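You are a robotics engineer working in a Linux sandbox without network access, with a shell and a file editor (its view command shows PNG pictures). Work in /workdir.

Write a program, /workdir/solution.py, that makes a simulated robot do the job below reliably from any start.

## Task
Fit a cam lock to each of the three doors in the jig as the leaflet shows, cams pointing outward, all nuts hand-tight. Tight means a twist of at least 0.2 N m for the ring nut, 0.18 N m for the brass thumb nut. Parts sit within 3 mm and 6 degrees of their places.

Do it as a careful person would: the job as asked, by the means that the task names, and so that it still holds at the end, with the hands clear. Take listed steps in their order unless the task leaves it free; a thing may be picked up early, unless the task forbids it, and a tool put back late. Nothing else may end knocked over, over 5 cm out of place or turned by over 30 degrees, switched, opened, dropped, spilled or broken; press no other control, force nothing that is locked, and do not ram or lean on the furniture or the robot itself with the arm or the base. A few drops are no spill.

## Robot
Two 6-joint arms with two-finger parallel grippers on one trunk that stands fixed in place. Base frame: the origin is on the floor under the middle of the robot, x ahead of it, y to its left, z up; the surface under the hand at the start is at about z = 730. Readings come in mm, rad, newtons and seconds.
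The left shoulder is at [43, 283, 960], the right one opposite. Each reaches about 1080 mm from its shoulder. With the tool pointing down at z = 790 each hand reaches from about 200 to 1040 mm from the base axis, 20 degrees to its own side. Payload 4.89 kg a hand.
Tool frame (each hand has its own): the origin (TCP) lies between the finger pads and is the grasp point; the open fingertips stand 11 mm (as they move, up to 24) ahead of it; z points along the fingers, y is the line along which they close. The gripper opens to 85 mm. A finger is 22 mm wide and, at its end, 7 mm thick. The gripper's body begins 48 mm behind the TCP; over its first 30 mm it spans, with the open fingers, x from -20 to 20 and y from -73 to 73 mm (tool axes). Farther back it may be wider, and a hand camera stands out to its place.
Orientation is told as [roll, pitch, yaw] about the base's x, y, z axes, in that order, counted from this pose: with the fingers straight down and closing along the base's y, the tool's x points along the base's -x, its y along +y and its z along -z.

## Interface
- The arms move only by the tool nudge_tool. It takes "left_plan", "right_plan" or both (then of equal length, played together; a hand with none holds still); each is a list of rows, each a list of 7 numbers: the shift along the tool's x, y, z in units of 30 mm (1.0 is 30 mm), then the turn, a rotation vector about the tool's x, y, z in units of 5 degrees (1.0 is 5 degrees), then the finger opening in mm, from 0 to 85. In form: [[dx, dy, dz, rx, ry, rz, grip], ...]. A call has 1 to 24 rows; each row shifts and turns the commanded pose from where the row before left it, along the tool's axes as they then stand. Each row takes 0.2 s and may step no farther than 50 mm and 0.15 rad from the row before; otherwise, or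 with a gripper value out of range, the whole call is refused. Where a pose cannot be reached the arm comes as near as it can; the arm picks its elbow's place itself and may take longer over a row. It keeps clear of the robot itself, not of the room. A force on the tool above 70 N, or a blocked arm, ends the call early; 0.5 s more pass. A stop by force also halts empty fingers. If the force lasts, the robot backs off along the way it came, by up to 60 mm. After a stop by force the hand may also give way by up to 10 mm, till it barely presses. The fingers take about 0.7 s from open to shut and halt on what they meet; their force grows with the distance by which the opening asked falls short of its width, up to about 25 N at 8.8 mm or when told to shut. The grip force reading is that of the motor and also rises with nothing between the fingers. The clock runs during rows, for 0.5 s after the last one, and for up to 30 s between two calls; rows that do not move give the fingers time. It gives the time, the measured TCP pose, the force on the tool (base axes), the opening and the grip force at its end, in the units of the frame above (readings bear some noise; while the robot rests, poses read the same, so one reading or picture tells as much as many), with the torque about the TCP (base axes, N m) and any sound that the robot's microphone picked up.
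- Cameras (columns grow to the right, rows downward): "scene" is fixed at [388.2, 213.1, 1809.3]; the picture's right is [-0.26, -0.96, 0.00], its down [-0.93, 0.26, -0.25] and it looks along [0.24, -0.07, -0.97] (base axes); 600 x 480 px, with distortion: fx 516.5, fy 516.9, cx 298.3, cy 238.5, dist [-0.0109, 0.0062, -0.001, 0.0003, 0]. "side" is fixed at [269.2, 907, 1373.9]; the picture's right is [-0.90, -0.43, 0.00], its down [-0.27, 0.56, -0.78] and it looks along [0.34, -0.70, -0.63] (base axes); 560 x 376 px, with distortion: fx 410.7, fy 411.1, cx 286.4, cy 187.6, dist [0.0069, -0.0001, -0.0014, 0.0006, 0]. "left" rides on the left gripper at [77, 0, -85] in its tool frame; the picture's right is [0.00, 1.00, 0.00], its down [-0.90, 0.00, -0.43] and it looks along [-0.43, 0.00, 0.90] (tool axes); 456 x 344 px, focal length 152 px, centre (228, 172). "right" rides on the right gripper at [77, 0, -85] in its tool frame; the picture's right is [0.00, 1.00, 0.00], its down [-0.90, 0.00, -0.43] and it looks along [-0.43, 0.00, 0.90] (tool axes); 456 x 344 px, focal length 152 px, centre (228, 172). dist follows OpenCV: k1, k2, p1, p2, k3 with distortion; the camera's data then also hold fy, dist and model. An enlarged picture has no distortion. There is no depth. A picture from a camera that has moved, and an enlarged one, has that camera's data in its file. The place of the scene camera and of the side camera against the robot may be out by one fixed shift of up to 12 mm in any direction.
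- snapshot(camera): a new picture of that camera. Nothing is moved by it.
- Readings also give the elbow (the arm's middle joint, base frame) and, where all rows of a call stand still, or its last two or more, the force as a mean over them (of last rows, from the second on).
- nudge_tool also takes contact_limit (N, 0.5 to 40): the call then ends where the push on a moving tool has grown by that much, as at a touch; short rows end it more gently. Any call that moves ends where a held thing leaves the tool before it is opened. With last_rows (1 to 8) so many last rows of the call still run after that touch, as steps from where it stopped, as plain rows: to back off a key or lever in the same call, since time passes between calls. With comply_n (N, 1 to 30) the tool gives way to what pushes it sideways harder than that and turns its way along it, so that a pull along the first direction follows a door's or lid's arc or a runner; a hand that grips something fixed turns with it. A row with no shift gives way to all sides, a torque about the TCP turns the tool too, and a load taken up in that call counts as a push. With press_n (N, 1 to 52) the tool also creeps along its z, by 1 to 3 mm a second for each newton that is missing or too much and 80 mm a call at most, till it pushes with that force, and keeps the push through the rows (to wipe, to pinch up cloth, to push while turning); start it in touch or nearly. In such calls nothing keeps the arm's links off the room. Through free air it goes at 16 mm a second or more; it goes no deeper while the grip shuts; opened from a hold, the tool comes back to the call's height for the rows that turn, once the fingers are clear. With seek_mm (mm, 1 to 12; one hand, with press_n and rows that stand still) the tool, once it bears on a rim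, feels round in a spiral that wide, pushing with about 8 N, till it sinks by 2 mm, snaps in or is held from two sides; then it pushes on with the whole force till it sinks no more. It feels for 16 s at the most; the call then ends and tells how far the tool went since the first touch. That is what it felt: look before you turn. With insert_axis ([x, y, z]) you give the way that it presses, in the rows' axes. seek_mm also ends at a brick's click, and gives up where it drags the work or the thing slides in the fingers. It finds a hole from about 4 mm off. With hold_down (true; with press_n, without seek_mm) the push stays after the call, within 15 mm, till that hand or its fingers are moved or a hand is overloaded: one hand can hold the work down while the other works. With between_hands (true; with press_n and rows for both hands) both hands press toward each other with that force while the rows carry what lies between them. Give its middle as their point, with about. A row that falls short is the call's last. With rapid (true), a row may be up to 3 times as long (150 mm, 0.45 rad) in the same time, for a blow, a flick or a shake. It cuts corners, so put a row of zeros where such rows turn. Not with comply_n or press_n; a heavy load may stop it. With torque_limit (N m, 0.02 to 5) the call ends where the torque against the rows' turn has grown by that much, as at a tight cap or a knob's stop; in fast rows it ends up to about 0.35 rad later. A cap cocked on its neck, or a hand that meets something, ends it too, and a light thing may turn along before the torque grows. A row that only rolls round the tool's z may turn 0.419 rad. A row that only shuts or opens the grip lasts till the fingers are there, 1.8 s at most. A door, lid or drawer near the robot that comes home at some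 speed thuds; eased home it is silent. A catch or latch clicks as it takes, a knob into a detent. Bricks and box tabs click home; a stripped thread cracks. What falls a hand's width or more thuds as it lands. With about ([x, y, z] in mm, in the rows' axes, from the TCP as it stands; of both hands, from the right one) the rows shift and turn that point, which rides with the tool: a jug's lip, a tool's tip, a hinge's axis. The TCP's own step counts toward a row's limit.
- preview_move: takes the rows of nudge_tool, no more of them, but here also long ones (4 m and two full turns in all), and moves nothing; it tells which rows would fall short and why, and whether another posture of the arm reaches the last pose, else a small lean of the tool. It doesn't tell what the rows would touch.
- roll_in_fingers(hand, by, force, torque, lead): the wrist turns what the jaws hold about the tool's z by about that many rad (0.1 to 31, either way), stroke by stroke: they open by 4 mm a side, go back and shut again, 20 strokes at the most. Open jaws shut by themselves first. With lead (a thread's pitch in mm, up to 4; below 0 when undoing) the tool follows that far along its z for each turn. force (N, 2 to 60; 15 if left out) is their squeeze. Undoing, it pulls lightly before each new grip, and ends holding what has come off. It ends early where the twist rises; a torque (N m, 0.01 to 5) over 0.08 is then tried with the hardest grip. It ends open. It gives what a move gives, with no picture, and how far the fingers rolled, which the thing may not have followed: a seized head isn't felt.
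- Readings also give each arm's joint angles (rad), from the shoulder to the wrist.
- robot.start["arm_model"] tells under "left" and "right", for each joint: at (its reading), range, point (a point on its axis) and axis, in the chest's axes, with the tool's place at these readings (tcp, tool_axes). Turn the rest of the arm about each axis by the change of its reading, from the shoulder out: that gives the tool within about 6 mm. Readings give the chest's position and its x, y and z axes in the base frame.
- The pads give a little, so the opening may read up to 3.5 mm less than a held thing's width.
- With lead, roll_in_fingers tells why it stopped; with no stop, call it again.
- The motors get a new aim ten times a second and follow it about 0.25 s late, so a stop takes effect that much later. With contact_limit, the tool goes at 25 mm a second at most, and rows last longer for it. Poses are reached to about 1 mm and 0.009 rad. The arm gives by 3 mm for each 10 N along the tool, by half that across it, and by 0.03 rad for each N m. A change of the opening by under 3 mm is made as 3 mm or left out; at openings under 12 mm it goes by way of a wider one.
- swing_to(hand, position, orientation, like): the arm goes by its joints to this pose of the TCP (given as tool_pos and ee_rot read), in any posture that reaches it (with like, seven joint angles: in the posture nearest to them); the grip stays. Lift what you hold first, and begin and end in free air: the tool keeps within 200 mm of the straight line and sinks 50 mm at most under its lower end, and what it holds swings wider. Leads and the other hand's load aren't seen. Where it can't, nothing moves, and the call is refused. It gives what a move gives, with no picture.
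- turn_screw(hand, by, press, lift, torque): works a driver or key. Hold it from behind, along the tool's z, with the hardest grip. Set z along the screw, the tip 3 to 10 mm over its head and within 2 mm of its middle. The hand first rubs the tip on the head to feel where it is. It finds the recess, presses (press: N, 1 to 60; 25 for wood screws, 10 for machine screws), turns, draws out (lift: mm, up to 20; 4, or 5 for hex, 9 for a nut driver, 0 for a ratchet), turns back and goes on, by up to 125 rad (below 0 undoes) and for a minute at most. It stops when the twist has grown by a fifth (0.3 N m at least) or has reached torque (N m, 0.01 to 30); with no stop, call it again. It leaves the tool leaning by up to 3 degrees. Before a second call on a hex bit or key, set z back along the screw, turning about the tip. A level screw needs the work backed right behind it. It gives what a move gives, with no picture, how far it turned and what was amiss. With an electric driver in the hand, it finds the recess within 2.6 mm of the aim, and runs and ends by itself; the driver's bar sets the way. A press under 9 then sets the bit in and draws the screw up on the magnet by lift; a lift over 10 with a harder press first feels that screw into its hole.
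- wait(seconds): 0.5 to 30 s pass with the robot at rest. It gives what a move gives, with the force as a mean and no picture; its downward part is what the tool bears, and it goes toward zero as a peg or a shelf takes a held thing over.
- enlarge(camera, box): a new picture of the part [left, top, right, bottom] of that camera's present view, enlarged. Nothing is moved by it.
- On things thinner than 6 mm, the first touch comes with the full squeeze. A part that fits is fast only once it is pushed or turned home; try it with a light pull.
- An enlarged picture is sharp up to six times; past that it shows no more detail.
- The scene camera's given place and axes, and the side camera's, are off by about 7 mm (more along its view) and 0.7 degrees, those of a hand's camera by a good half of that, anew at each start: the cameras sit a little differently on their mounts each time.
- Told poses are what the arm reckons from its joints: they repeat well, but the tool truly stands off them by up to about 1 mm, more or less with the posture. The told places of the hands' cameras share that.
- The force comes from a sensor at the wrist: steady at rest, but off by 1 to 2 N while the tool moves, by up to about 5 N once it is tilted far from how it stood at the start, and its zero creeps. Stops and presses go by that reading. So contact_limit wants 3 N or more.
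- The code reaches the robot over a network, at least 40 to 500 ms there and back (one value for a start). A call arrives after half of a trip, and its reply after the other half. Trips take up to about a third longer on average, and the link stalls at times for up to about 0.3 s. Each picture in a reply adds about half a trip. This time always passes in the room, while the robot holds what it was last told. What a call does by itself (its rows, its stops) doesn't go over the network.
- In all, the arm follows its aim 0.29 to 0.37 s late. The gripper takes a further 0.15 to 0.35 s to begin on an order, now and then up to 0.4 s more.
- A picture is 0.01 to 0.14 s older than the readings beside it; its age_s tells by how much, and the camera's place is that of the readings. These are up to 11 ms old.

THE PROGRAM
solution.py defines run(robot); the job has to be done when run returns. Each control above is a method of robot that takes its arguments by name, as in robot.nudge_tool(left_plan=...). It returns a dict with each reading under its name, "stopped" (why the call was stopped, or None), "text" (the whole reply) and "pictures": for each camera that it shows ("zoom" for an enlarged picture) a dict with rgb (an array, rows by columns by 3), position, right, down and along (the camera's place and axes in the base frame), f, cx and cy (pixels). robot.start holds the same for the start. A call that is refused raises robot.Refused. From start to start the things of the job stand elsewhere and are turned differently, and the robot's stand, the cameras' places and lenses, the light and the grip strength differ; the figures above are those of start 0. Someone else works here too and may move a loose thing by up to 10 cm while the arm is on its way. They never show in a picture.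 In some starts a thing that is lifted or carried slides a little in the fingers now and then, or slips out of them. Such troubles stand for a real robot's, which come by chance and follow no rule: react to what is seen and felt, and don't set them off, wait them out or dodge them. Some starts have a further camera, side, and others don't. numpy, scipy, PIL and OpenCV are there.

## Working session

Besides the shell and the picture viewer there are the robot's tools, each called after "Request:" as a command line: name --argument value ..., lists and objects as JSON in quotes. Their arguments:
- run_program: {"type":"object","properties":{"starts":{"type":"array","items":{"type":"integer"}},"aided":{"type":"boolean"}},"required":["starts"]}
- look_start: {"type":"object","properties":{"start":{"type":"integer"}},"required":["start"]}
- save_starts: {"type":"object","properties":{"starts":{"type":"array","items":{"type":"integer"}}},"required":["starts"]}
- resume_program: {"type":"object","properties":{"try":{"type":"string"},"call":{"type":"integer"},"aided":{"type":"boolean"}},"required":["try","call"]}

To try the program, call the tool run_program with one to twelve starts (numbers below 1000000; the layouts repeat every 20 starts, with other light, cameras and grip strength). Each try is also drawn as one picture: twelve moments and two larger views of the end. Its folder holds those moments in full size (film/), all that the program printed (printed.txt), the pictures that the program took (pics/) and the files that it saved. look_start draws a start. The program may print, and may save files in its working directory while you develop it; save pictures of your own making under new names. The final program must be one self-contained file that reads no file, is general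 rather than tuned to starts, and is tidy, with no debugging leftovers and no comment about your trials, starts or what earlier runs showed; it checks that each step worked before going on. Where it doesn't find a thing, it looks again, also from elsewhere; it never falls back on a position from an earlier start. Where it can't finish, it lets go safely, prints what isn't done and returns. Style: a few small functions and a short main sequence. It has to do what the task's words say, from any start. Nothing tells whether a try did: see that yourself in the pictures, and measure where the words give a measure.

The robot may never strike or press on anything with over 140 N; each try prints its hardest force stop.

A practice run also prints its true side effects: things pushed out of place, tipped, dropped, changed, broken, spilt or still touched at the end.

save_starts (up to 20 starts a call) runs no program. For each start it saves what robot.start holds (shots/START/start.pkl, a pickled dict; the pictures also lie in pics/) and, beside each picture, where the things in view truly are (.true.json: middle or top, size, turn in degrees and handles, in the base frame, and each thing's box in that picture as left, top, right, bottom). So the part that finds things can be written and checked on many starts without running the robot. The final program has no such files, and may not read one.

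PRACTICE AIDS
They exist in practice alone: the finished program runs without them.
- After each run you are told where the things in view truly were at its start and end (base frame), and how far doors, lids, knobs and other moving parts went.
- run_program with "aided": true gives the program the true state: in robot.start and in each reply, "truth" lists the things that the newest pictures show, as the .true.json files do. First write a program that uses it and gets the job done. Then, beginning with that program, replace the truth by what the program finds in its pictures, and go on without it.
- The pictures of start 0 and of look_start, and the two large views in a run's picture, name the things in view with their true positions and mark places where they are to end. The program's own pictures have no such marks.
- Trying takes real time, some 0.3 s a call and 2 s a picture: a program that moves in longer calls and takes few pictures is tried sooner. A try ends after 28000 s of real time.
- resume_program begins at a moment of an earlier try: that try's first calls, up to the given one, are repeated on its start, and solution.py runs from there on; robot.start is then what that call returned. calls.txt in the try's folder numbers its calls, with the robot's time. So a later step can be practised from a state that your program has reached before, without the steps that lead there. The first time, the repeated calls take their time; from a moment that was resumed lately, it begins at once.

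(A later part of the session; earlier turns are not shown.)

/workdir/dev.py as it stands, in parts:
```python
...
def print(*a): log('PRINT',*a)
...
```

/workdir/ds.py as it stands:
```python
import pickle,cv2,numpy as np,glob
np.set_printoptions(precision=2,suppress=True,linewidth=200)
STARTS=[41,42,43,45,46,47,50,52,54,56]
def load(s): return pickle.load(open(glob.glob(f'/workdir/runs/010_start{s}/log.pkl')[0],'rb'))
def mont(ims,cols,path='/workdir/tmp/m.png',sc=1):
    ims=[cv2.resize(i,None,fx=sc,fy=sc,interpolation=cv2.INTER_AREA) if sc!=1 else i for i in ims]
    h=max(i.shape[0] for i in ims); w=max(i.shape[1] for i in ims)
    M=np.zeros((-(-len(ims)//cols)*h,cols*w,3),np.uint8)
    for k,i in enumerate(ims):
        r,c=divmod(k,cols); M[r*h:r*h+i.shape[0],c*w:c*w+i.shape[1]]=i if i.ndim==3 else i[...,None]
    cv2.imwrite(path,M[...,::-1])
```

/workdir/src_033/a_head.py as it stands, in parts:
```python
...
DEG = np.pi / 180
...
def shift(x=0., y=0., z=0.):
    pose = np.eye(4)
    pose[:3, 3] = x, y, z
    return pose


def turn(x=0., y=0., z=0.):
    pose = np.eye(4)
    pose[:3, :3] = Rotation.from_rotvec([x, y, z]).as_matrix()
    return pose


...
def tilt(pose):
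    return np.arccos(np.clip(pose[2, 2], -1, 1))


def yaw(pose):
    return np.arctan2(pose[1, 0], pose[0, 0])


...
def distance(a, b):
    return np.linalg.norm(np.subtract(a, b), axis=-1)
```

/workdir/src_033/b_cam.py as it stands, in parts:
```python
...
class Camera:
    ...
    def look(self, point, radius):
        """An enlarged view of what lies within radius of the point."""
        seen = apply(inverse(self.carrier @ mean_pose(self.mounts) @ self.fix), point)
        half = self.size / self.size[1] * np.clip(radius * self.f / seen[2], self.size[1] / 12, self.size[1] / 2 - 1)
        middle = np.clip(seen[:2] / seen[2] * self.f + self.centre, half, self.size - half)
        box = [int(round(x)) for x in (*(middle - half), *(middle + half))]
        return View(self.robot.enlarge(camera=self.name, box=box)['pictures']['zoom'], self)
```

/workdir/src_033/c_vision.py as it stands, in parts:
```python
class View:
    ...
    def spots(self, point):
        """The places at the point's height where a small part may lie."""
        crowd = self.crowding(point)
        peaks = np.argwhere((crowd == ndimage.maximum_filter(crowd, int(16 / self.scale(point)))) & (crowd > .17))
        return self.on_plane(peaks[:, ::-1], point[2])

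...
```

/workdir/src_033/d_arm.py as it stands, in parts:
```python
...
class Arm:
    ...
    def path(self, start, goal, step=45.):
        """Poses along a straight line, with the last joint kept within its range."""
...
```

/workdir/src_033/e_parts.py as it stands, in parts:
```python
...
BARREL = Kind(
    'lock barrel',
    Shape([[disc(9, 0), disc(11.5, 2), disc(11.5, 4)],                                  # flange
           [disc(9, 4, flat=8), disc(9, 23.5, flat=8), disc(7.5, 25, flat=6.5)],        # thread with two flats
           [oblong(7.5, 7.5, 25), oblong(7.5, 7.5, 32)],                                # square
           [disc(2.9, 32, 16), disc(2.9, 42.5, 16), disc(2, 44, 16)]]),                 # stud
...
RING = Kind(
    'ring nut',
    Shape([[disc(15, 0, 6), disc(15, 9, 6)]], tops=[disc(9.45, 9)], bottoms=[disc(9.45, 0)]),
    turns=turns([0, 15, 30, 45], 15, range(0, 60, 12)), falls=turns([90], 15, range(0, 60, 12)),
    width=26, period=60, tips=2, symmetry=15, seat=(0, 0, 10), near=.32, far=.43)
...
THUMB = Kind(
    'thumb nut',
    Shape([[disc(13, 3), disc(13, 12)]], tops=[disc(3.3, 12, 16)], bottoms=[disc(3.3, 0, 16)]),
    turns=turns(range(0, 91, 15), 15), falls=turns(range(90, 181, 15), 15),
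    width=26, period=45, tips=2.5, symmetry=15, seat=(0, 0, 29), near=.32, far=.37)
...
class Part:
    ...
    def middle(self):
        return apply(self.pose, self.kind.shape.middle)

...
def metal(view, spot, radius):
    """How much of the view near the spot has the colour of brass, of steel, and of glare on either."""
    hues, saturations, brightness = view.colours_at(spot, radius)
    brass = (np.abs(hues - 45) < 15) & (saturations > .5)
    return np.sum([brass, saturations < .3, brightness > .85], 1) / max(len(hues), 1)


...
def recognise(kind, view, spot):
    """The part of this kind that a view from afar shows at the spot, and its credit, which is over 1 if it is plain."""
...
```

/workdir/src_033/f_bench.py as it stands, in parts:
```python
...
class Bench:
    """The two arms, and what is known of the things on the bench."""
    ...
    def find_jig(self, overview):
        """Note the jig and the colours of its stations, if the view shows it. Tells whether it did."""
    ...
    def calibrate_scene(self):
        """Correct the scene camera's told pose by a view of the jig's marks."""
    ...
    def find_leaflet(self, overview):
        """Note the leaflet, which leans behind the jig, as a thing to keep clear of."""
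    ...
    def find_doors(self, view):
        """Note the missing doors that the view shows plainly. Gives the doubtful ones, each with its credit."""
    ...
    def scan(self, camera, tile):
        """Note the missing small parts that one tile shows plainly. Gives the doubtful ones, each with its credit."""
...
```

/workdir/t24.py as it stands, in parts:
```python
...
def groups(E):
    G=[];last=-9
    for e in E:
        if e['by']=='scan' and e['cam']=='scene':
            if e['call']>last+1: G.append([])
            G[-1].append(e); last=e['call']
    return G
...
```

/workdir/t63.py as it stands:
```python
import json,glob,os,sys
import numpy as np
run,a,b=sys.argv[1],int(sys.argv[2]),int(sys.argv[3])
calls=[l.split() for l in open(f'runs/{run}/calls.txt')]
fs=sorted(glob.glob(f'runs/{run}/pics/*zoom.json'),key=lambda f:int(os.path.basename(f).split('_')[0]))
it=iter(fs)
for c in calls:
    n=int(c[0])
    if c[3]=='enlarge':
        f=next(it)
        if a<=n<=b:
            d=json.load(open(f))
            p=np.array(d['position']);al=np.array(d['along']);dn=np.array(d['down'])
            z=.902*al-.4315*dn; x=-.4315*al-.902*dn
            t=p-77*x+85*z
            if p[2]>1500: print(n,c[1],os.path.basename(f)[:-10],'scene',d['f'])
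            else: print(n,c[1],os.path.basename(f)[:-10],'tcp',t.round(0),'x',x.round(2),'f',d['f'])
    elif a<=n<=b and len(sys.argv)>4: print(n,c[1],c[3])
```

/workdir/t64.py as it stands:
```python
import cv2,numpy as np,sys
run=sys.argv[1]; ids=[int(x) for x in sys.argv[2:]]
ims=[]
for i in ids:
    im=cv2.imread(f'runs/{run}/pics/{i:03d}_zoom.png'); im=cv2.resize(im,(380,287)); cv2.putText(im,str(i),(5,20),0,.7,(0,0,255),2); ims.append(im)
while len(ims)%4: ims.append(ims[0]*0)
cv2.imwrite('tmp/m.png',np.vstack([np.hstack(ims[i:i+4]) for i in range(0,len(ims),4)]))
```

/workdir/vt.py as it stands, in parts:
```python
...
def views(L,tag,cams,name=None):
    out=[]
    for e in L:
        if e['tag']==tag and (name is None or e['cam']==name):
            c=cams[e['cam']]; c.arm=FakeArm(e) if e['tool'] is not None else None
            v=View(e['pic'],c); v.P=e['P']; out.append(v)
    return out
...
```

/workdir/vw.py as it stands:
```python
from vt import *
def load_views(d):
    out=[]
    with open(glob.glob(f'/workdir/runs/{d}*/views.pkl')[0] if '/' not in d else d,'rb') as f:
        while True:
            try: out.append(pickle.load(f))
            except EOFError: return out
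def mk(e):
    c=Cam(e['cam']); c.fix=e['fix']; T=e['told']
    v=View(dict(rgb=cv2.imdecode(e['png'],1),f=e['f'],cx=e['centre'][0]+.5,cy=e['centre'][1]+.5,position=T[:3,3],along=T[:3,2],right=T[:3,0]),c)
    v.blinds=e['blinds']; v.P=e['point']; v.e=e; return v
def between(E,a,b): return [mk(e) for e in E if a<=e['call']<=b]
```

```bash
cd /workdir && cat vt.py && python3 t63.py 033_start213 1 30 && cat runs/033_start213/pics/072_zoom.json && cat runs/033_start213/pics/000_scene.json
```

```text
import sys,time,types,importlib
from ds import *
exec(''.join(open(f).read() for f in sorted(glob.glob('/workdir/src/*.py'))))
class Cam:
    def __init__(s,name): s.name,s.fix,s.arm=name,np.eye(4),None
    def told(s,p): return picture_pose(p)
class FakeArm:
    def __init__(s,e): s.tool,s.width=e['tool'],e['w']
    blinds=Arm.blinds
def views(L,tag,cams,name=None):
    out=[]
    for e in L:
        if e['tag']==tag and (name is None or e['cam']==name):
            c=cams[e['cam']]; c.arm=FakeArm(e) if e['tool'] is not None else None
            v=View(e['pic'],c); v.P=e['P']; out.append(v)
    return out
def draw(v,shape,pose,im=None,col=(0,255,0),others=()):
    im=v.rgb.copy() if im is None else im
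    m=v.match(shape,inverse(v.pose)@pose,.4,others)
    for u,s in zip(v.project(apply(pose,m.points)),m.support):
        cv2.circle(im,(int(u[0]*16),int(u[1]*16)),12,col if s>.3 else (255,0,0),-1,cv2.LINE_AA,4)
    return im
FIX=pickle.load(open('/workdir/tmp/fix.pkl','rb'))
def setup(s):
    L=load(s); cams={n:Cam(n) for n in('scene','left','right')}
    for n in cams: cams[n].fix=FIX[s][n]
    return L,cams,FIX[s]['J']
3 7.2 004 scene 509.5
4 7.4 005 scene 1347.7
6 12.9 008 tcp [616. 123. 927.] x [-0.82 -0.57 -0.  ] f 369.4
8 17.9 011 tcp [532. 121. 854.] x [ 0.21  0.98 -0.  ] f 394.4
10 20.1 013 tcp [681.  77. 854.] x [ 0.36  0.93 -0.  ] f 391.4
12 23.4 016 tcp [654.  70. 832.] x [-0.56  0.68  0.48] f 397.3
14 27.0 018 tcp [603. 173. 844.] x [-0.93 -0.34 -0.14] f 397.3
16 29.7 021 tcp [578. 199. 853.] x [-0.76 -0.65  0.  ] f 392.8
18 31.9 023 tcp [671.  64. 854.] x [-0.88 -0.48  0.  ] f 394.4
20 34.5 025 tcp [656.  98. 844.] x [-0.65 -0.75 -0.14] f 397.3
22 38.2 028 tcp [577. 182. 830.] x [ 0.43 -0.76  0.48] f 394.4
24 41.5 030 tcp [594. 204. 854.] x [ 1.  0. -0.] f 394.4
26 43.7 033 tcp [582.  49. 854.] x [ 0.99 -0.15  0.  ] f 395.1
30 56.4 039 tcp [601. 325. 930.] x [-1.   -0.07  0.  ] f 364.0
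{"position": [675.7, -3.0, 1803.2], "right": [0.7689, 0.6393, 0.0], "down": [0.6271, -0.7542, -0.1948], "along": [-0.1246, 0.1498, -0.9808], "f": 1858.1, "cx": 412.5, "cy": -296.7, "age_s": 0.105}{"position": [675.7, -3.0, 1803.2], "right": [0.7689, 0.6393, 0.0], "down": [0.6271, -0.7542, -0.1948], "along": [-0.1246, 0.1498, -0.9808], "f": 510.6, "cx": 298.3, "cy": 238.5, "fy": 511.0, "dist": [-0.0109, 0.0062, -0.001, 0.0003, 0], "model": "radial", "age_s": 0.082}
```

```bash
cd /workdir && cat > t65.py <<'E'
# replay the scene survey of a plain run from its saved pictures
from vw import *
import json,os
np.set_printoptions(precision=2,suppress=True,linewidth=200)
def pic(run,n):
    d=json.load(open(f'runs/{run}/pics/{n:03d}_zoom.json')); d['rgb']=cv2.imread(f'runs/{run}/pics/{n:03d}_zoom.png')[...,::-1].copy(); return d
class R:
    def __init__(s,run,start,ids):
        s.start=pickle.load(open(f'shots/{start}/start.pkl','rb')); s.P=[pic(run,n) for n in ids if os.path.exists(f'runs/{run}/pics/{n:03d}_zoom.json')]
        s.P=[p for p in s.P if p['position'][2]>1500]
    def enlarge(s,camera,box):
        c=s.start['pictures']['scene']; z=600/(box[2]-box[0])
        want=np.array([c['f']*z,(c['cx']-box[0])*z,(c['cy']-box[1])*z])
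        p=min(s.P,key=lambda p:np.abs(np.array([(300-p['cx'])/p['f']-(300-want[1])/want[0],(240-p['cy'])/p['f']-(240-want[2])/want[0],.3*np.log(p['f']/want[0])])).sum())
        return {'pictures':{'zoom':p}}
def make():
    r=R('033_start213',213,range(0,102)); b=Bench(r); b.use=lambda a:None
    ov=b.scene.look(np.array([650,150,730]),2000); print(b.find_jig(ov),b.jig[:3,3],yaw(b.jig)/DEG,b.hues)
    b.jig=shift(644,214,750)@turn(z=-86*DEG); b.calibrate_scene(); b.find_leaflet(ov); print(b.fixtures[0].round(),b.fixtures[-1].round())
    return b,ov
if __name__=='__main__':
    b,ov=make()
    doubtful=b.find_doors(b.scene.look(b.jig[:3,3],2000)); print([(p.middle,p.hue) for p in b.loose],[(c,p.middle) for c,p in doubtful])
    tiles=np.array(list(itertools.product(range(400,1000,150),range(-420,700,150),[b.table+15])))
    for tile in sorted(tiles,key=lambda t:distance(t[:2],[650,b.jig[1,3]-270])):
        n=len(b.loose); D=b.scan(b.scene,tile)
        print(tile,[(p.kind.name,p.middle.round(),round(tilt(p.pose)/DEG)) for p in b.loose[n:]],[(p.kind.name[0],round(c,2),p.middle[:2].round()) for c,p in D])
E
OMP_NUM_THREADS=1 python3 t65.py 2>&1 | sed 's/array//g; s/np.float64//g' | cut -c1-420; python3 t64.py 033_start213 72 73 75 77 233 237 251 262
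```

```text
True [628.01 226.25 749.74] -86.2828425243274 [np.float32(6.014763), np.float32(42.513214), np.float32(222.32991)]
[[785. 463. 741.]
 [798.  27. 743.]
 [800.  27. 746.]
 [788. 463. 744.]] [[ 939.  468.  999.]
 [ 951.   32. 1001.]
 [ 953.   32. 1004.]
 [ 941.  468. 1002.]]
[(([570.08, 546.77, 750.99]), np.float32(6.014763)), (([585.35, 460.05, 750.99]), np.float32(42.513214)), (([554.85, 633.52, 750.98]), np.float32(222.32991))] []
[ 700. -120.  745.] [('ring nut', ([ 728., -112.,  744.]), 6), ('cam', ([647., -80., 743.]), 3), ('cam', ([ 648., -143.,  742.]), 1), ('lock barrel', ([ 643., -198.,  756.]), 67)] [('r', (0.64), ([ 662., -147.])), ('r', (0.62), ([662., -85.]))]
[700.  30. 745.] [('thumb nut', ([708., -19., 744.]), 1), ('cam', ([647., -18., 743.]), 2), ('lock barrel', ([691.,  49., 750.]), 89)] [('t', (1.21), ([725.,  76.])), ('t', (1.09), ([718., 115.])), ('c', (0.68), ([725.,  88.])), ('c', (0.66), ([708.,  69.])), ('c', (0.6), ([691.,  28.])), ('l', (1.09), ([691.,  48.])), ('l', (0.66), ([706.,  80.]))]
[ 550. -120.  745.] [('thumb nut', ([526., -95., 744.]), 10), ('thumb nut', ([ 510., -166.,  745.]), 14), ('ring nut', ([579., -80., 744.]), 6)] []
[550.  30. 745.] [('ring nut', ([578.,   9., 744.]), 5)] [('l', (0.85), ([594.,  77.]))]
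[ 850. -120.  745.] [] []
[850.  30. 745.] [] [('l', (1.09), ([816.,  53.]))]
[ 700. -270.  745.] [] []
[ 550. -270.  745.] [] []
[700. 180. 745.] [] []
[550. 180. 745.] [] []
[ 400. -120.  745.] [] []
[400.  30. 745.] [] []
[ 850. -270.  745.] [] []
[850. 180. 745.] [] [('l', (1.08), ([816., 121.])), ('l', (0.78), ([811., 248.]))]
[ 400. -270.  745.] [] []
[400. 180. 745.] [] []
[ 700. -420.  745.] [] []
[ 550. -420.  745.] [] []
[700. 330. 745.] [] []
[550. 330. 745.] [] [('l', (0.86), ([576., 341.])), ('l', (0.79), ([535., 419.]))]
[ 850. -420.  745.] [] []
[850. 330. 745.] [] [('l', (0.92), ([808., 333.]))]
[ 400. -420.  745.] [] []
[400. 330. 745.] [] []
[700. 480. 745.] [('lock barrel', ([646., 439., 756.]), 70)] [('l', (1.18), ([628., 537.])), ('l', (1.14), ([646., 439.])), ('l', (1.12), ([625., 520.])), ('l', (1.05), ([636., 467.]))]
[550. 480. 745.] [] []
[850. 480. 745.] [] []
[400. 480. 745.] [] []
[700. 630. 745.] [] []
[550. 630. 745.] [] []
[850. 630. 745.] [] []
[400. 630. 745.] [] []
```

View /workdir/tmp/m.png

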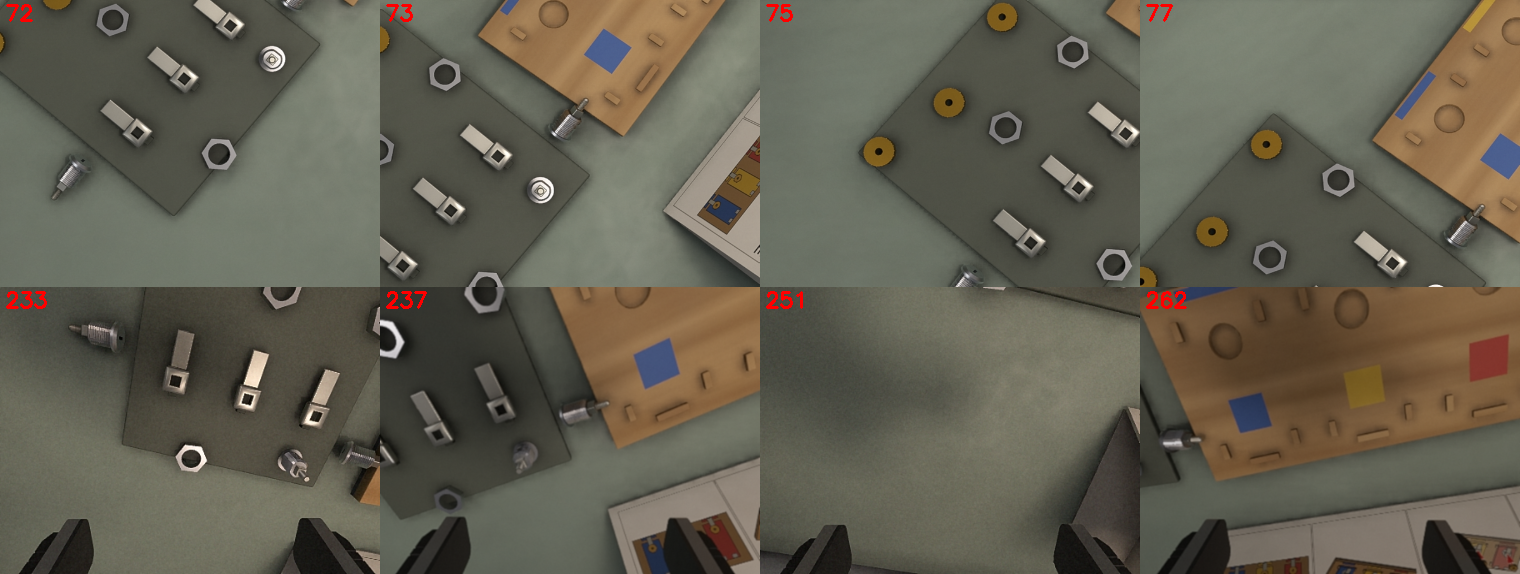

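```bash
cd /workdir && cat > t66.py <<'E'
from t24 import *
from t65 import make
def show(tag,v,spot):
    m=metal(v,spot,10)
    if m[0]<.3 and m[2]>.1 or tag[-1]=='T' and m[0]<.3:
        print(tag,spot.round(),m.round(2),metal(v,spot,15).round(2),{k.name[0]:round(recognise(k,v,spot)[1],2) for k in (THUMB,RING,BARREL)},flush=True)
if sys.argv[1]=='0':
    b,ov=make(); v=b.scene.look(np.array([700,30,745]),130); show('213 B',v,np.array([708,-19,745.]))
for d in sorted(glob.glob('runs/02[239]_*')+glob.glob('runs/03[01]_*'))[int(sys.argv[1])::2]:
    E=load_views(d+'/views.pkl'); G=groups(E)
    if not G: continue
    for e in G[0]:
        v=None
        for t in e['truth'] or []:
            c=np.array(t['centre'],float)
            if np.abs(c-e['point'])[:2].max()<75 and ('thumb' in t['name'] or 'barrel' in t['name'] and t['tilt']<5):
                v=v or mk(e); S=v.spots(e['point']); c[2]=e['point'][2]
                s=min(S,key=lambda s:distance(s,c)) if len(S) else c
                show(d[5:]+(' T' if 'thumb' in t['name'] else ' B'),v,s if distance(s,c)<12 else c)
    del E
E
(OMP_NUM_THREADS=1 python3 t66.py 0 > tmp/o0.txt 2>&1 & OMP_NUM_THREADS=1 python3 t66.py 1 > tmp/o1.txt 2>&1; wait); cat tmp/o0.txt tmp/o1.txt | sed 's/np.float64//g' | cut -c1-160
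```

```text
True [628.01 226.25 749.74] -86.2828425243274 [np.float32(6.014763), np.float32(42.513214), np.float32(222.32991)]
[[785. 463. 741.]
 [798.  27. 743.]
 [800.  27. 746.]
 [788. 463. 744.]] [[ 939.  468.  999.]
 [ 951.   32. 1001.]
 [ 953.   32. 1004.]
 [ 941.  468. 1002.]]
213 B [708. -19. 745.] [0.   1.   0.22] [0.   1.   0.19] {'t': 0.0, 'r': (0.66), 'l': (1.92)}
022_start104 B [755. -18. 744.] [0.   1.   0.23] [0.   1.   0.16] {'t': 0.0, 'r': (0.73), 'l': (1.84)}
023_start110 B [ 811. -199.  745.] [0.   1.   0.25] [0.  1.  0.2] {'t': 0.0, 'r': (0.7), 'l': (1.84)}
023_start112 B [ 720. -190.  745.] [0.  1.  0.1] [0.   1.   0.06] {'t': 0.0, 'r': (0.51), 'l': (1.64)}
023_start116 B [709. -68. 745.] [0.   1.   0.14] [0.   1.   0.13] {'t': 0.0, 'r': (0.65), 'l': (1.68)}
023_start116 T [519. -59. 745.] [0.08 0.9  0.88] [0.1  0.81 0.64] {'t': (1.79), 'r': (0.51), 'l': (0.93)}
023_start116 T [ 523. -132.  745.] [0.02 0.   0.87] [0.08 0.14 0.63] {'t': (1.76), 'r': (0.54), 'l': (0.9)}
029_start135 T [508.  -0. 745.] [0.08 0.91 0.87] [0.06 0.9  0.64] {'t': (1.86), 'r': (0.53), 'l': (1.09)}
031_start140 B [756.   0. 745.] [0.   1.   0.14] [0.   1.   0.16] {'t': 0.0, 'r': (0.68), 'l': (1.77)}
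031_start167 T [ 683. -128.  745.] [0.09 0.86 0.68] [0.09 0.87 0.5 ] {'t': (2.03), 'r': (0.64), 'l': (1.11)}
031_start167 T [668. -32. 745.] [0.08 0.87 0.73] [0.08 0.84 0.54] {'t': (2.0), 'r': (0.55), 'l': (1.09)}
030_start140 B [755.  -2. 744.] [0.   1.   0.13] [0.   1.   0.16] {'t': 0.0, 'r': (0.6), 'l': (1.77)}
030_start142 T [632.   7. 745.] [0.09 0.   0.88] [0.18 0.14 0.65] {'t': (1.78), 'r': (0.54), 'l': (0.98)}
031_start165 T [ 625. -108.  745.] [0.02 0.06 0.79] [0.06 0.25 0.57] {'t': (2.04), 'r': (0.56), 'l': (1.13)}
031_start165 T [ 536. -140.  745.] [0.04 0.12 0.67] [0.06 0.34 0.5 ] {'t': (2.07), 'r': (0.6), 'l': (1.18)}
```

```bash
cd /workdir && cat runs/033_start206/printed.txt; python3 t63.py 033_start206 300 1200 | awk '{ if ($4=="scene") {s++} else { if (s) print "   scene x" s; s=0; print $1,$2,$3,$5,$6,$7,$8,$NF} }' | sed -n '60,230p' | tr '\n' '|' | cut -c1-7000
```

```text
Trying again: the left arm was stopped in row 7 (left hand): the held thing left the tool.
Trying again: the lock barrel has slid in the fingers.
Trying again: the right arm was stopped in row 5 (right hand): the held thing left the tool.
Trying again: the left arm was stopped in row 13 (left hand): the held thing left the tool.
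Trying again: the left arm was stopped in row 4 (left hand): the held thing left the tool.
Trying again: the right arm was stopped in row 13 (right hand): the held thing left the tool.
Trying again: the fingers did not close on the cam.
Trying again: the fingers did not close on the cam.
Trying again: the fingers did not close on the cam.
Trying again: something is in the way of the cam.
Trying again: something is in the way of the cam.
Trying again: the fingers did not close on the cam.
Trying again: the fingers did not close on the cam.
Trying again: something is in the way of the cam.
Trying again: the fingers did not close on the cam.
All three locks are fitted.
506 795.2 557 [531. 210. 863.] x 503.8|508 797.2 559 [405. 242. 863.] x 507.5|510 799.0 561 [469. 227. 820.] x 252.8|520 818.4 572 [517. 159. 888.] x 406.6|522 820.1 574 [470. 236. 888.] x 456.1|524 821.9 576 [387. 207. 888.] x 409.0|526 826.3 578 [648. -26. 823.] x 781.2|528 828.1 580 [568. -61. 824.] x 903.0|530 829.8 582 [ 569. -150. 823.] 771.4|532 833.6 584 [577. -67. 800.] x 904.4|540 849.7 593 [732. 170. 851.] x 874.2|542 851.9 595 [658. 284. 851.] x 880.1|544 853.9 597 [671. 211. 825.] x 749.3|591 974.3 646 [670. 210. 785.] x 904.4|593 976.0 648 [670. 210. 786.] x 904.4|602 985.7 657 [670. 210. 783.] x 914.9|606 990.5 662 [737. 162. 847.] x 818.0|608 992.3 664 [662. 208. 847.] x 914.9|610 994.0 666 [672. 296. 847.] x 807.0|612 998.0 668 [652. -93. 824.] x 781.2|614 999.8 670 [ 569. -122. 822.] 891.4|616 1001.6 672 [ 563. -212. 823.] 781.2|618 1005.1 674 [ 577. -128. 800.] 914.9|625 1018.4 681 [642. 215. 850.] x 869.1|627 1020.4 683 [542. 303. 851.] x 874.2|629 1022.4 685 [574. 237. 825.] x 749.3|676 1141.7 734 [574. 236. 785.] x 914.9|678 1143.4 736 [574. 236. 785.] x 914.9|686 1152.1 744 [574. 236. 784.]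 x 914.9|690 1156.9 748 [653. 211. 846.] x 819.6|692 1158.7 751 [566. 230. 847.] x 914.9|694 1160.4 753 [548. 315. 847.] x 818.0|697 1169.1 756 [ 719. -297. 837.] 643.8|699 1170.8 758 [ 666. -227. 837.] 731.9|701 1172.6 760 [ 705. -149. 836.] 647.6|703 1177.7 762 [ 674. -228. 800.] 914.9|711 1193.4 770 [540. 294. 849.] x 904.4|713 1195.3 772 [409. 289. 850.] x 914.9|718 1201.6 777 [547. 303. 846.] x 889.0|720 1203.4 779 [476. 251. 847.] x 914.9|722 1205.1 781 [402. 298. 845.] x 889.0|724 1208.7 783 [477. 260. 830.] x 914.9|772 1328.1 833 [476. 261. 785.] x 904.4|774 1329.8 835 [476. 261. 785.] x 904.4|783 1339.7 844 [476. 261. 782.] x 904.4|787 1344.4 848 [402. 297. 847.] x 891.4|789 1346.2 850 [477. 250. 847.] x 914.9|791 1347.9 852 [546. 306. 846.] x 889.0|795 1361.7 857 [715. -24. 831.] x 632.0|797 1363.4 859 [636. -64. 833.] x 731.9|799 1365.1 861 [ 641. -151. 832.] 632.1|801 1368.6 863 [659. -70. 806.] x 668.6|811 1385.8 873 [634. 152. 867.] x 655.7|813 1387.6 875 [667. 234. 868.] x 755.8|815 1389.3 877 [756. 230. 867.] x 655.7|   scene x9|828 1406.7 890 [755. 139. 833.] x 637.9|830 1408.4 892 [688. 83. 833.] x 728.5|832 1410.2 894 [711. -3. 833.] x 632.0|834 1413.4 896 [710. 76. 790.] x 662.2|846 1434.6 909 [728. 98. 822.] x 632.0|848 1436.3 911 [657. 46. 822.] x 728.5|850 1438.1 913 [675. -41. 822.] x 637.9|852 1442.1 915 [644. 45. 783.] x 639.7|861 1468.0 924 [479. -6. 822.] x 637.9|863 1469.7 926 [470. 82. 822.] x 724.3|865 1471.5 928 [543. 131. 823.] x 632.0|867 1476.5 930 [478. 78. 790.] x 664.0|876 1493.9 939 [598. 197. 850.] x 874.2|878 1495.8 941 [721. 157. 851.] x 874.2|880 1497.8 943 [671. 210. 824.] x 522.8|889 1513.2 953 [727. 160. 867.] x 655.7|891 1515.1 955 [675. 235. 867.] x 755.8|893 1516.8 957 [594. 201. 867.] x 662.2|895 1521.6 959 [718. -92. 831.]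 x 624.4|897 1523.4 961 [ 636. -126. 833.] 724.3|899 1525.2 963 [ 635. -214. 833.] 637.9|901 1528.5 965 [ 659. -130. 805.] 655.7|912 1546.2 976 [633. 189. 868.] x 662.2|914 1547.9 978 [567. 247. 868.] x 760.2|916 1549.6 980 [588. 332. 867.] x 655.7|   scene x9|928 1562.8 992 [ 692. -262. 832.] 690.2|930 1564.6 994 [ 635. -196. 832.] 781.2|932 1566.5 996 [ 669. -115. 832.] 690.2|934 1569.3 998 [ 659. -192. 805.] 728.5|945 1588.0 1010 [652. 216. 866.] x 716.8|947 1589.8 1012 [574. 259. 867.] x 818.0|949 1591.5 1014 [519. 190. 866.] x 716.8|   scene x9|961 1606.1 1026 [ 703. -151. 831.] 688.4|963 1607.8 1028 [636. -93. 832.] x 781.2|965 1609.5 1030 [658. -8. 832.] x 695.3|967 1612.4 1032 [657. -88. 800.] x 739.7|978 1633.2 1043 [514. 195. 866.] x 716.8|980 1634.9 1045 [586. 247. 867.] x 818.0|982 1636.7 1047 [547. 327. 866.] x 716.8|   scene x9|995 1655.7 1060 [ 704. -146. 833.] 690.2|997 1657.4 1062 [635. -91. 832.] x 782.9|999 1659.2 1064 [657. -5. 832.] x 690.2|1001 1661.8 1066 [656. -86. 800.] x 738.8|1012 1681.8 1078 [652. 215. 867.] x 716.8|1014 1683.5 1080 [574. 259. 867.] x 818.0|1016 1685.2 1082 [519. 190. 867.] x 716.8|   scene x9|1028 1699.5 1094 [ 705. -157. 832.] 688.4|1030 1701.2 1096 [638. -99. 833.] x 782.9|1032 1703.0 1098 [661. -14. 833.] x 688.4|1034 1705.8 1100 [659. -94. 800.] x 738.8|1041 1720.5 1107 [653. 215. 866.] x 716.8|1043 1722.4 1109 [574. 260. 867.] x 819.6|1045 1724.1 1111 [519. 190. 867.] x 716.8|   scene x9|1057 1738.7 1123 [ 703. -146. 832.] 695.3|1059 1740.5 1125 [635. -90. 833.] x 782.9|1061 1742.2 1127 [657. -4. 832.] x 690.2|1063 1745.0 1129 [657. -85. 800.] x 738.8|1072 1761.0 1139 [652. 215. 867.] x 716.8|1074 1762.7 1141 [575. 259. 868.] x 818.0|1076 1764.5 1143 [519. 190. 866.] x 708.8|   scene x9|1088 1779.2 1155 [ 703. -148. 831.]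 688.4|1090 1780.9 1157 [636. -90. 832.] x 782.9|1092 1782.7 1159 [656. -4. 833.] x 690.2|1094 1785.5 1161 [656. -85. 799.] x 738.8|1101 1798.5 1168 [652. 215. 867.] x 716.8|1103 1800.3 1170 [575. 259. 866.] x 818.0|1105 1802.0 1172 [519. 189. 867.] x 718.5|   scene x9|1117 1816.0 1184 [ 703. -147. 832.] 688.4|1119 1817.8 1186 [636. -90. 833.] x 782.9|1121 1819.5 1188 [656. -5. 832.] x 690.2|1123 1822.4 1190 [656. -85. 801.] x 738.8|1131 1838.5 1198 [653. 216. 867.] x 716.8|1133 1840.2 1200 [575. 259. 867.] x 818.0|1135 1842.0 1202 [519. 189. 866.] x 718.5|   scene x9|1147 1856.8 1215 [ 707. -157. 835.] 695.3|1149 1858.5 1217 [ 639. -101. 832.] 782.9|1151 1860.3 1219 [661. -15. 833.] x 690.2|1153 1863.2 1221 [660. -95. 801.] x 738.8|1161 1879.4 1229 [652. 215. 867.] x 718.5|1163 1881.1 1231 [575. 259. 867.] x 808.5|1165 1882.9 1233 [519. 190. 867.] x 716.8|   scene x9|1177 1897.7 1245 [ 705. -146. 832.] 695.3|1179 1899.4 1247 [637. -89. 833.] x 790.1|1181 1901.2 1249 [657. -4. 833.] x 690.2|1183 1904.1 1251 [657. -84. 800.] x 738.8|1192 1920.5 1260 [514. 195. 867.] x 718.5|1194 1922.2 1262 [586. 246. 866.] x 807.0|1196 1923.9 1264 [547. 328. 866.] x 716.8|
```

```bash
cd /workdir && python3 t64.py 033_start206 961 963 965 1026 1028 1030 1032 1062 1066 1096 1100 1219; python3 t63.py 033_start206 1196 1260 | grep -v scene | head -14
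```

```text
1196 1923.9 1264 tcp [547. 328. 866.] x [ 0.98 -0.21  0.01] f 716.8
1209 1944.0 1277 tcp [ 703. -147.  830.] x [-0.98 -0.22 -0.  ] f 688.4
1211 1946.0 1280 tcp [636. -89. 833.] x [-0.95 -0.31  0.01] f 782.9
1213 1947.7 1282 tcp [657.  -4. 832.] x [-0.91 -0.42 -0.  ] f 688.4
1215 1950.6 1284 tcp [656. -84. 800.] x [-0.95 -0.31 -0.02] f 738.8
1225 1969.7 1294 tcp [513. 195. 866.] x [ 0.96 -0.29  0.01] f 716.8
1227 1971.5 1296 tcp [586. 246. 867.] x [ 0.96 -0.29 -0.  ] f 807.0
1229 1973.2 1298 tcp [546. 327. 867.] x [ 0.98 -0.21  0.01] f 716.8
1242 1993.2 1311 tcp [ 708. -159.  833.] x [-0.98 -0.19  0.  ] f 688.4
1244 1995.1 1313 tcp [ 639. -100.  833.] x [-0.95 -0.3  -0.  ] f 782.9
1246 1996.9 1315 tcp [662. -15. 833.] x [-0.92 -0.39 -0.  ] f 695.3
1248 1999.8 1317 tcp [660. -95. 799.] x [-0.95 -0.31 -0.03] f 738.8
1256 2015.3 1325 tcp [623. 181. 850.] x [0.33 0.94 0.  ] f 914.9
1258 2017.2 1327 tcp [503. 215. 850.] x [ 0.21  0.98 -0.01] f 904.4
```

View /workdir/tmp/m.png

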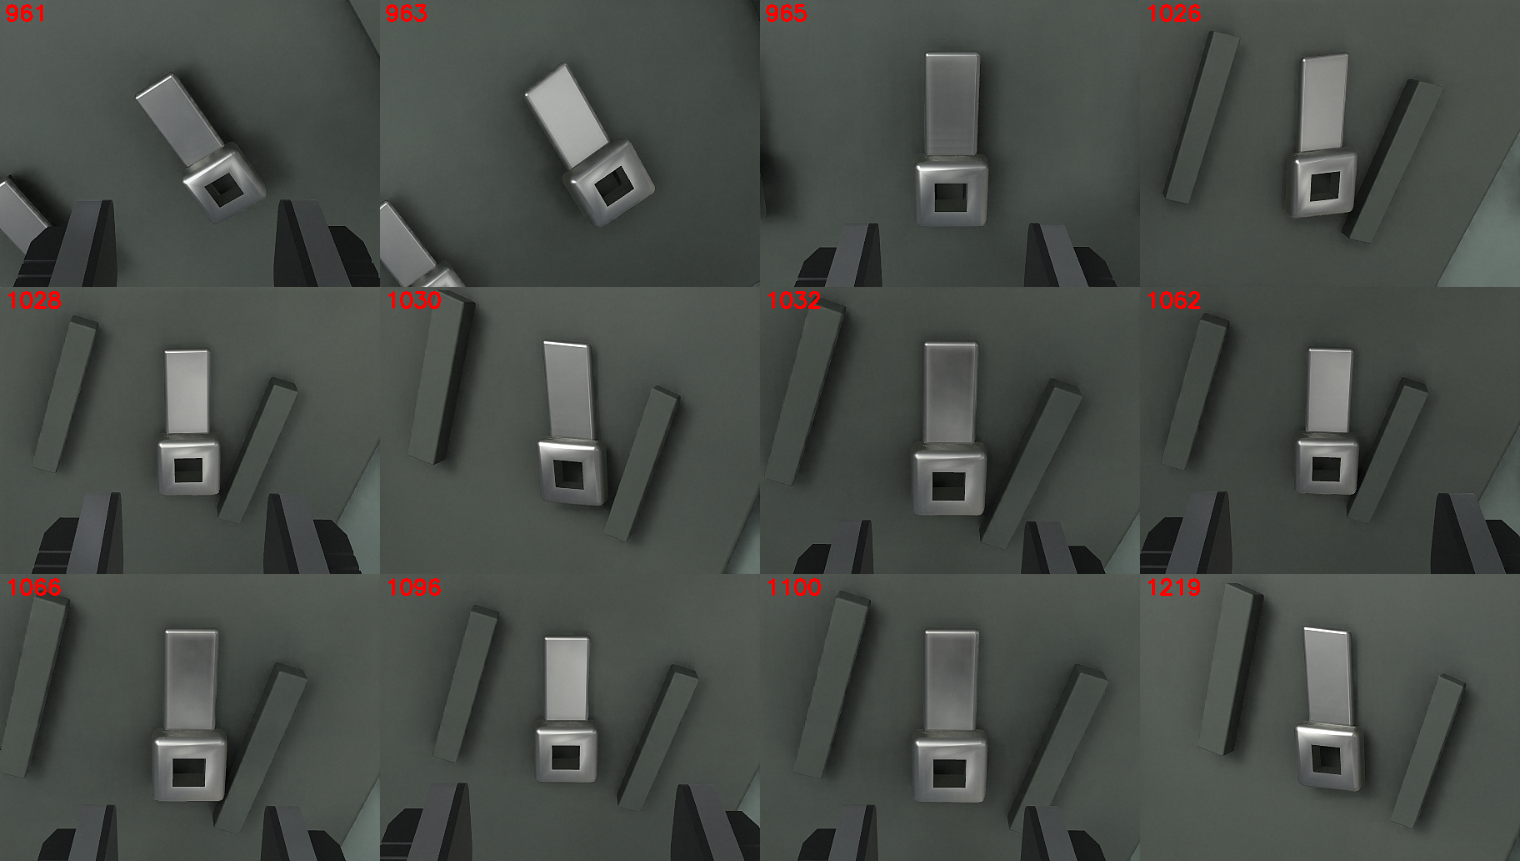

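```bash
cd /workdir; python3 t63.py 033_start206 50 130 | grep -v scene | head -12; python3 t63.py 033_start206 50 130 | grep scene | tr '\n' ';'; ls shots | tr '\n' ' '
```

```text
50 89.1 064 tcp [386. 218. 855.] x [ 0.62 -0.78 -0.  ] f 394.4
90 138.3 111 tcp [690. 575. 856.] x [-0.9  -0.43  0.01] f 649.8
92 140.1 113 tcp [671. 489. 858.] x [-0.95 -0.32 -0.  ] f 755.8
94 141.8 115 tcp [740. 434. 857.] x [-0.98 -0.22 -0.  ] f 655.7
96 146.4 118 tcp [599.  65. 850.] x [-0.93  0.37  0.  ] f 529.8
98 148.2 120 tcp [523.  21. 849.] x [-0.88  0.47  0.  ] f 599.4
100 149.9 122 tcp [527. -68. 850.] x [-0.82  0.57 -0.  ] f 529.8
103 154.6 126 tcp [581. -22. 847.] x [-0.87  0.49 -0.  ] f 649.8
105 156.4 128 tcp [499. -56. 846.] x [-0.82  0.58  0.  ] f 749.3
107 158.1 130 tcp [ 495. -144.  846.] x [-0.75  0.66  0.  ] f 655.9
109 162.4 132 tcp [508. -61. 805.] x [-0.92 -0.4   0.  ] f 675.1
120 179.9 145 tcp [618. 277. 858.] x [-0.32 -0.95  0.  ] f 672.5
52 94.5 067 scene 1325.2;53 94.9 068 scene 528.4;54 95.1 069 scene 2107.3;55 95.5 070 scene 2138.1;56 95.9 071 scene 2079.5;57 96.2 072 scene 1960.1;58 100.4 073 scene 1908.1;59 102.5 075 scene 2026.6;60 105.2 076 scene 1995.4;61 107.2 077 scene 1878.7;62 107.6 079 scene 2005.7;63 109.2 080 scene 1825.5;64 110.0 081 scene 2075.3;65 111.2 082 scene 1858.2;66 112.1 083 scene 2129.2;67 112.4 084 scene 1946.2;68 112.9 085 scene 2078.1;69 113.2 087 scene 1911.9;70 113.5 088 scene 1774.5;71 114.2 089 scene 2169.5;72 114.5 090 scene 2028.0;73 115.4 091 scene 2050.7;74 115.7 092 scene 2125.0;75 116.0 093 scene 1815.9;76 118.2 094 scene 1957.7;77 118.5 095 scene 1901.4;78 120.6 096 scene 2211.3;79 120.8 098 scene 1728.1;80 121.6 099 scene 1978.9;81 122.3 100 scene 1761.4;82 124.0 101 scene 1849.2;83 128.9 102 scene 1680.4;84 129.2 104 scene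 1928.5;85 129.5 105 scene 1711.0;86 131.3 106 scene 1797.0;87 133.9 107 scene 1634.5;88 134.2 108 scene 1880.5;101 152.8 123 scene 1552.1;126 189.3 152 scene 528.4;127 189.6 153 scene 2099.1;128 189.9 154 scene 2138.1;129 190.3 155 scene 2079.5;130 190.6 156 scene 1960.1;0 1 10 11 12 13 14 15 16 17 18 19 2 213 3 4 5 6 7 8 9 
```

```bash
cd /workdir && python3 t64.py 033_start206 72 73 75 76 118 120 859 861
```

```text
(no output)
```

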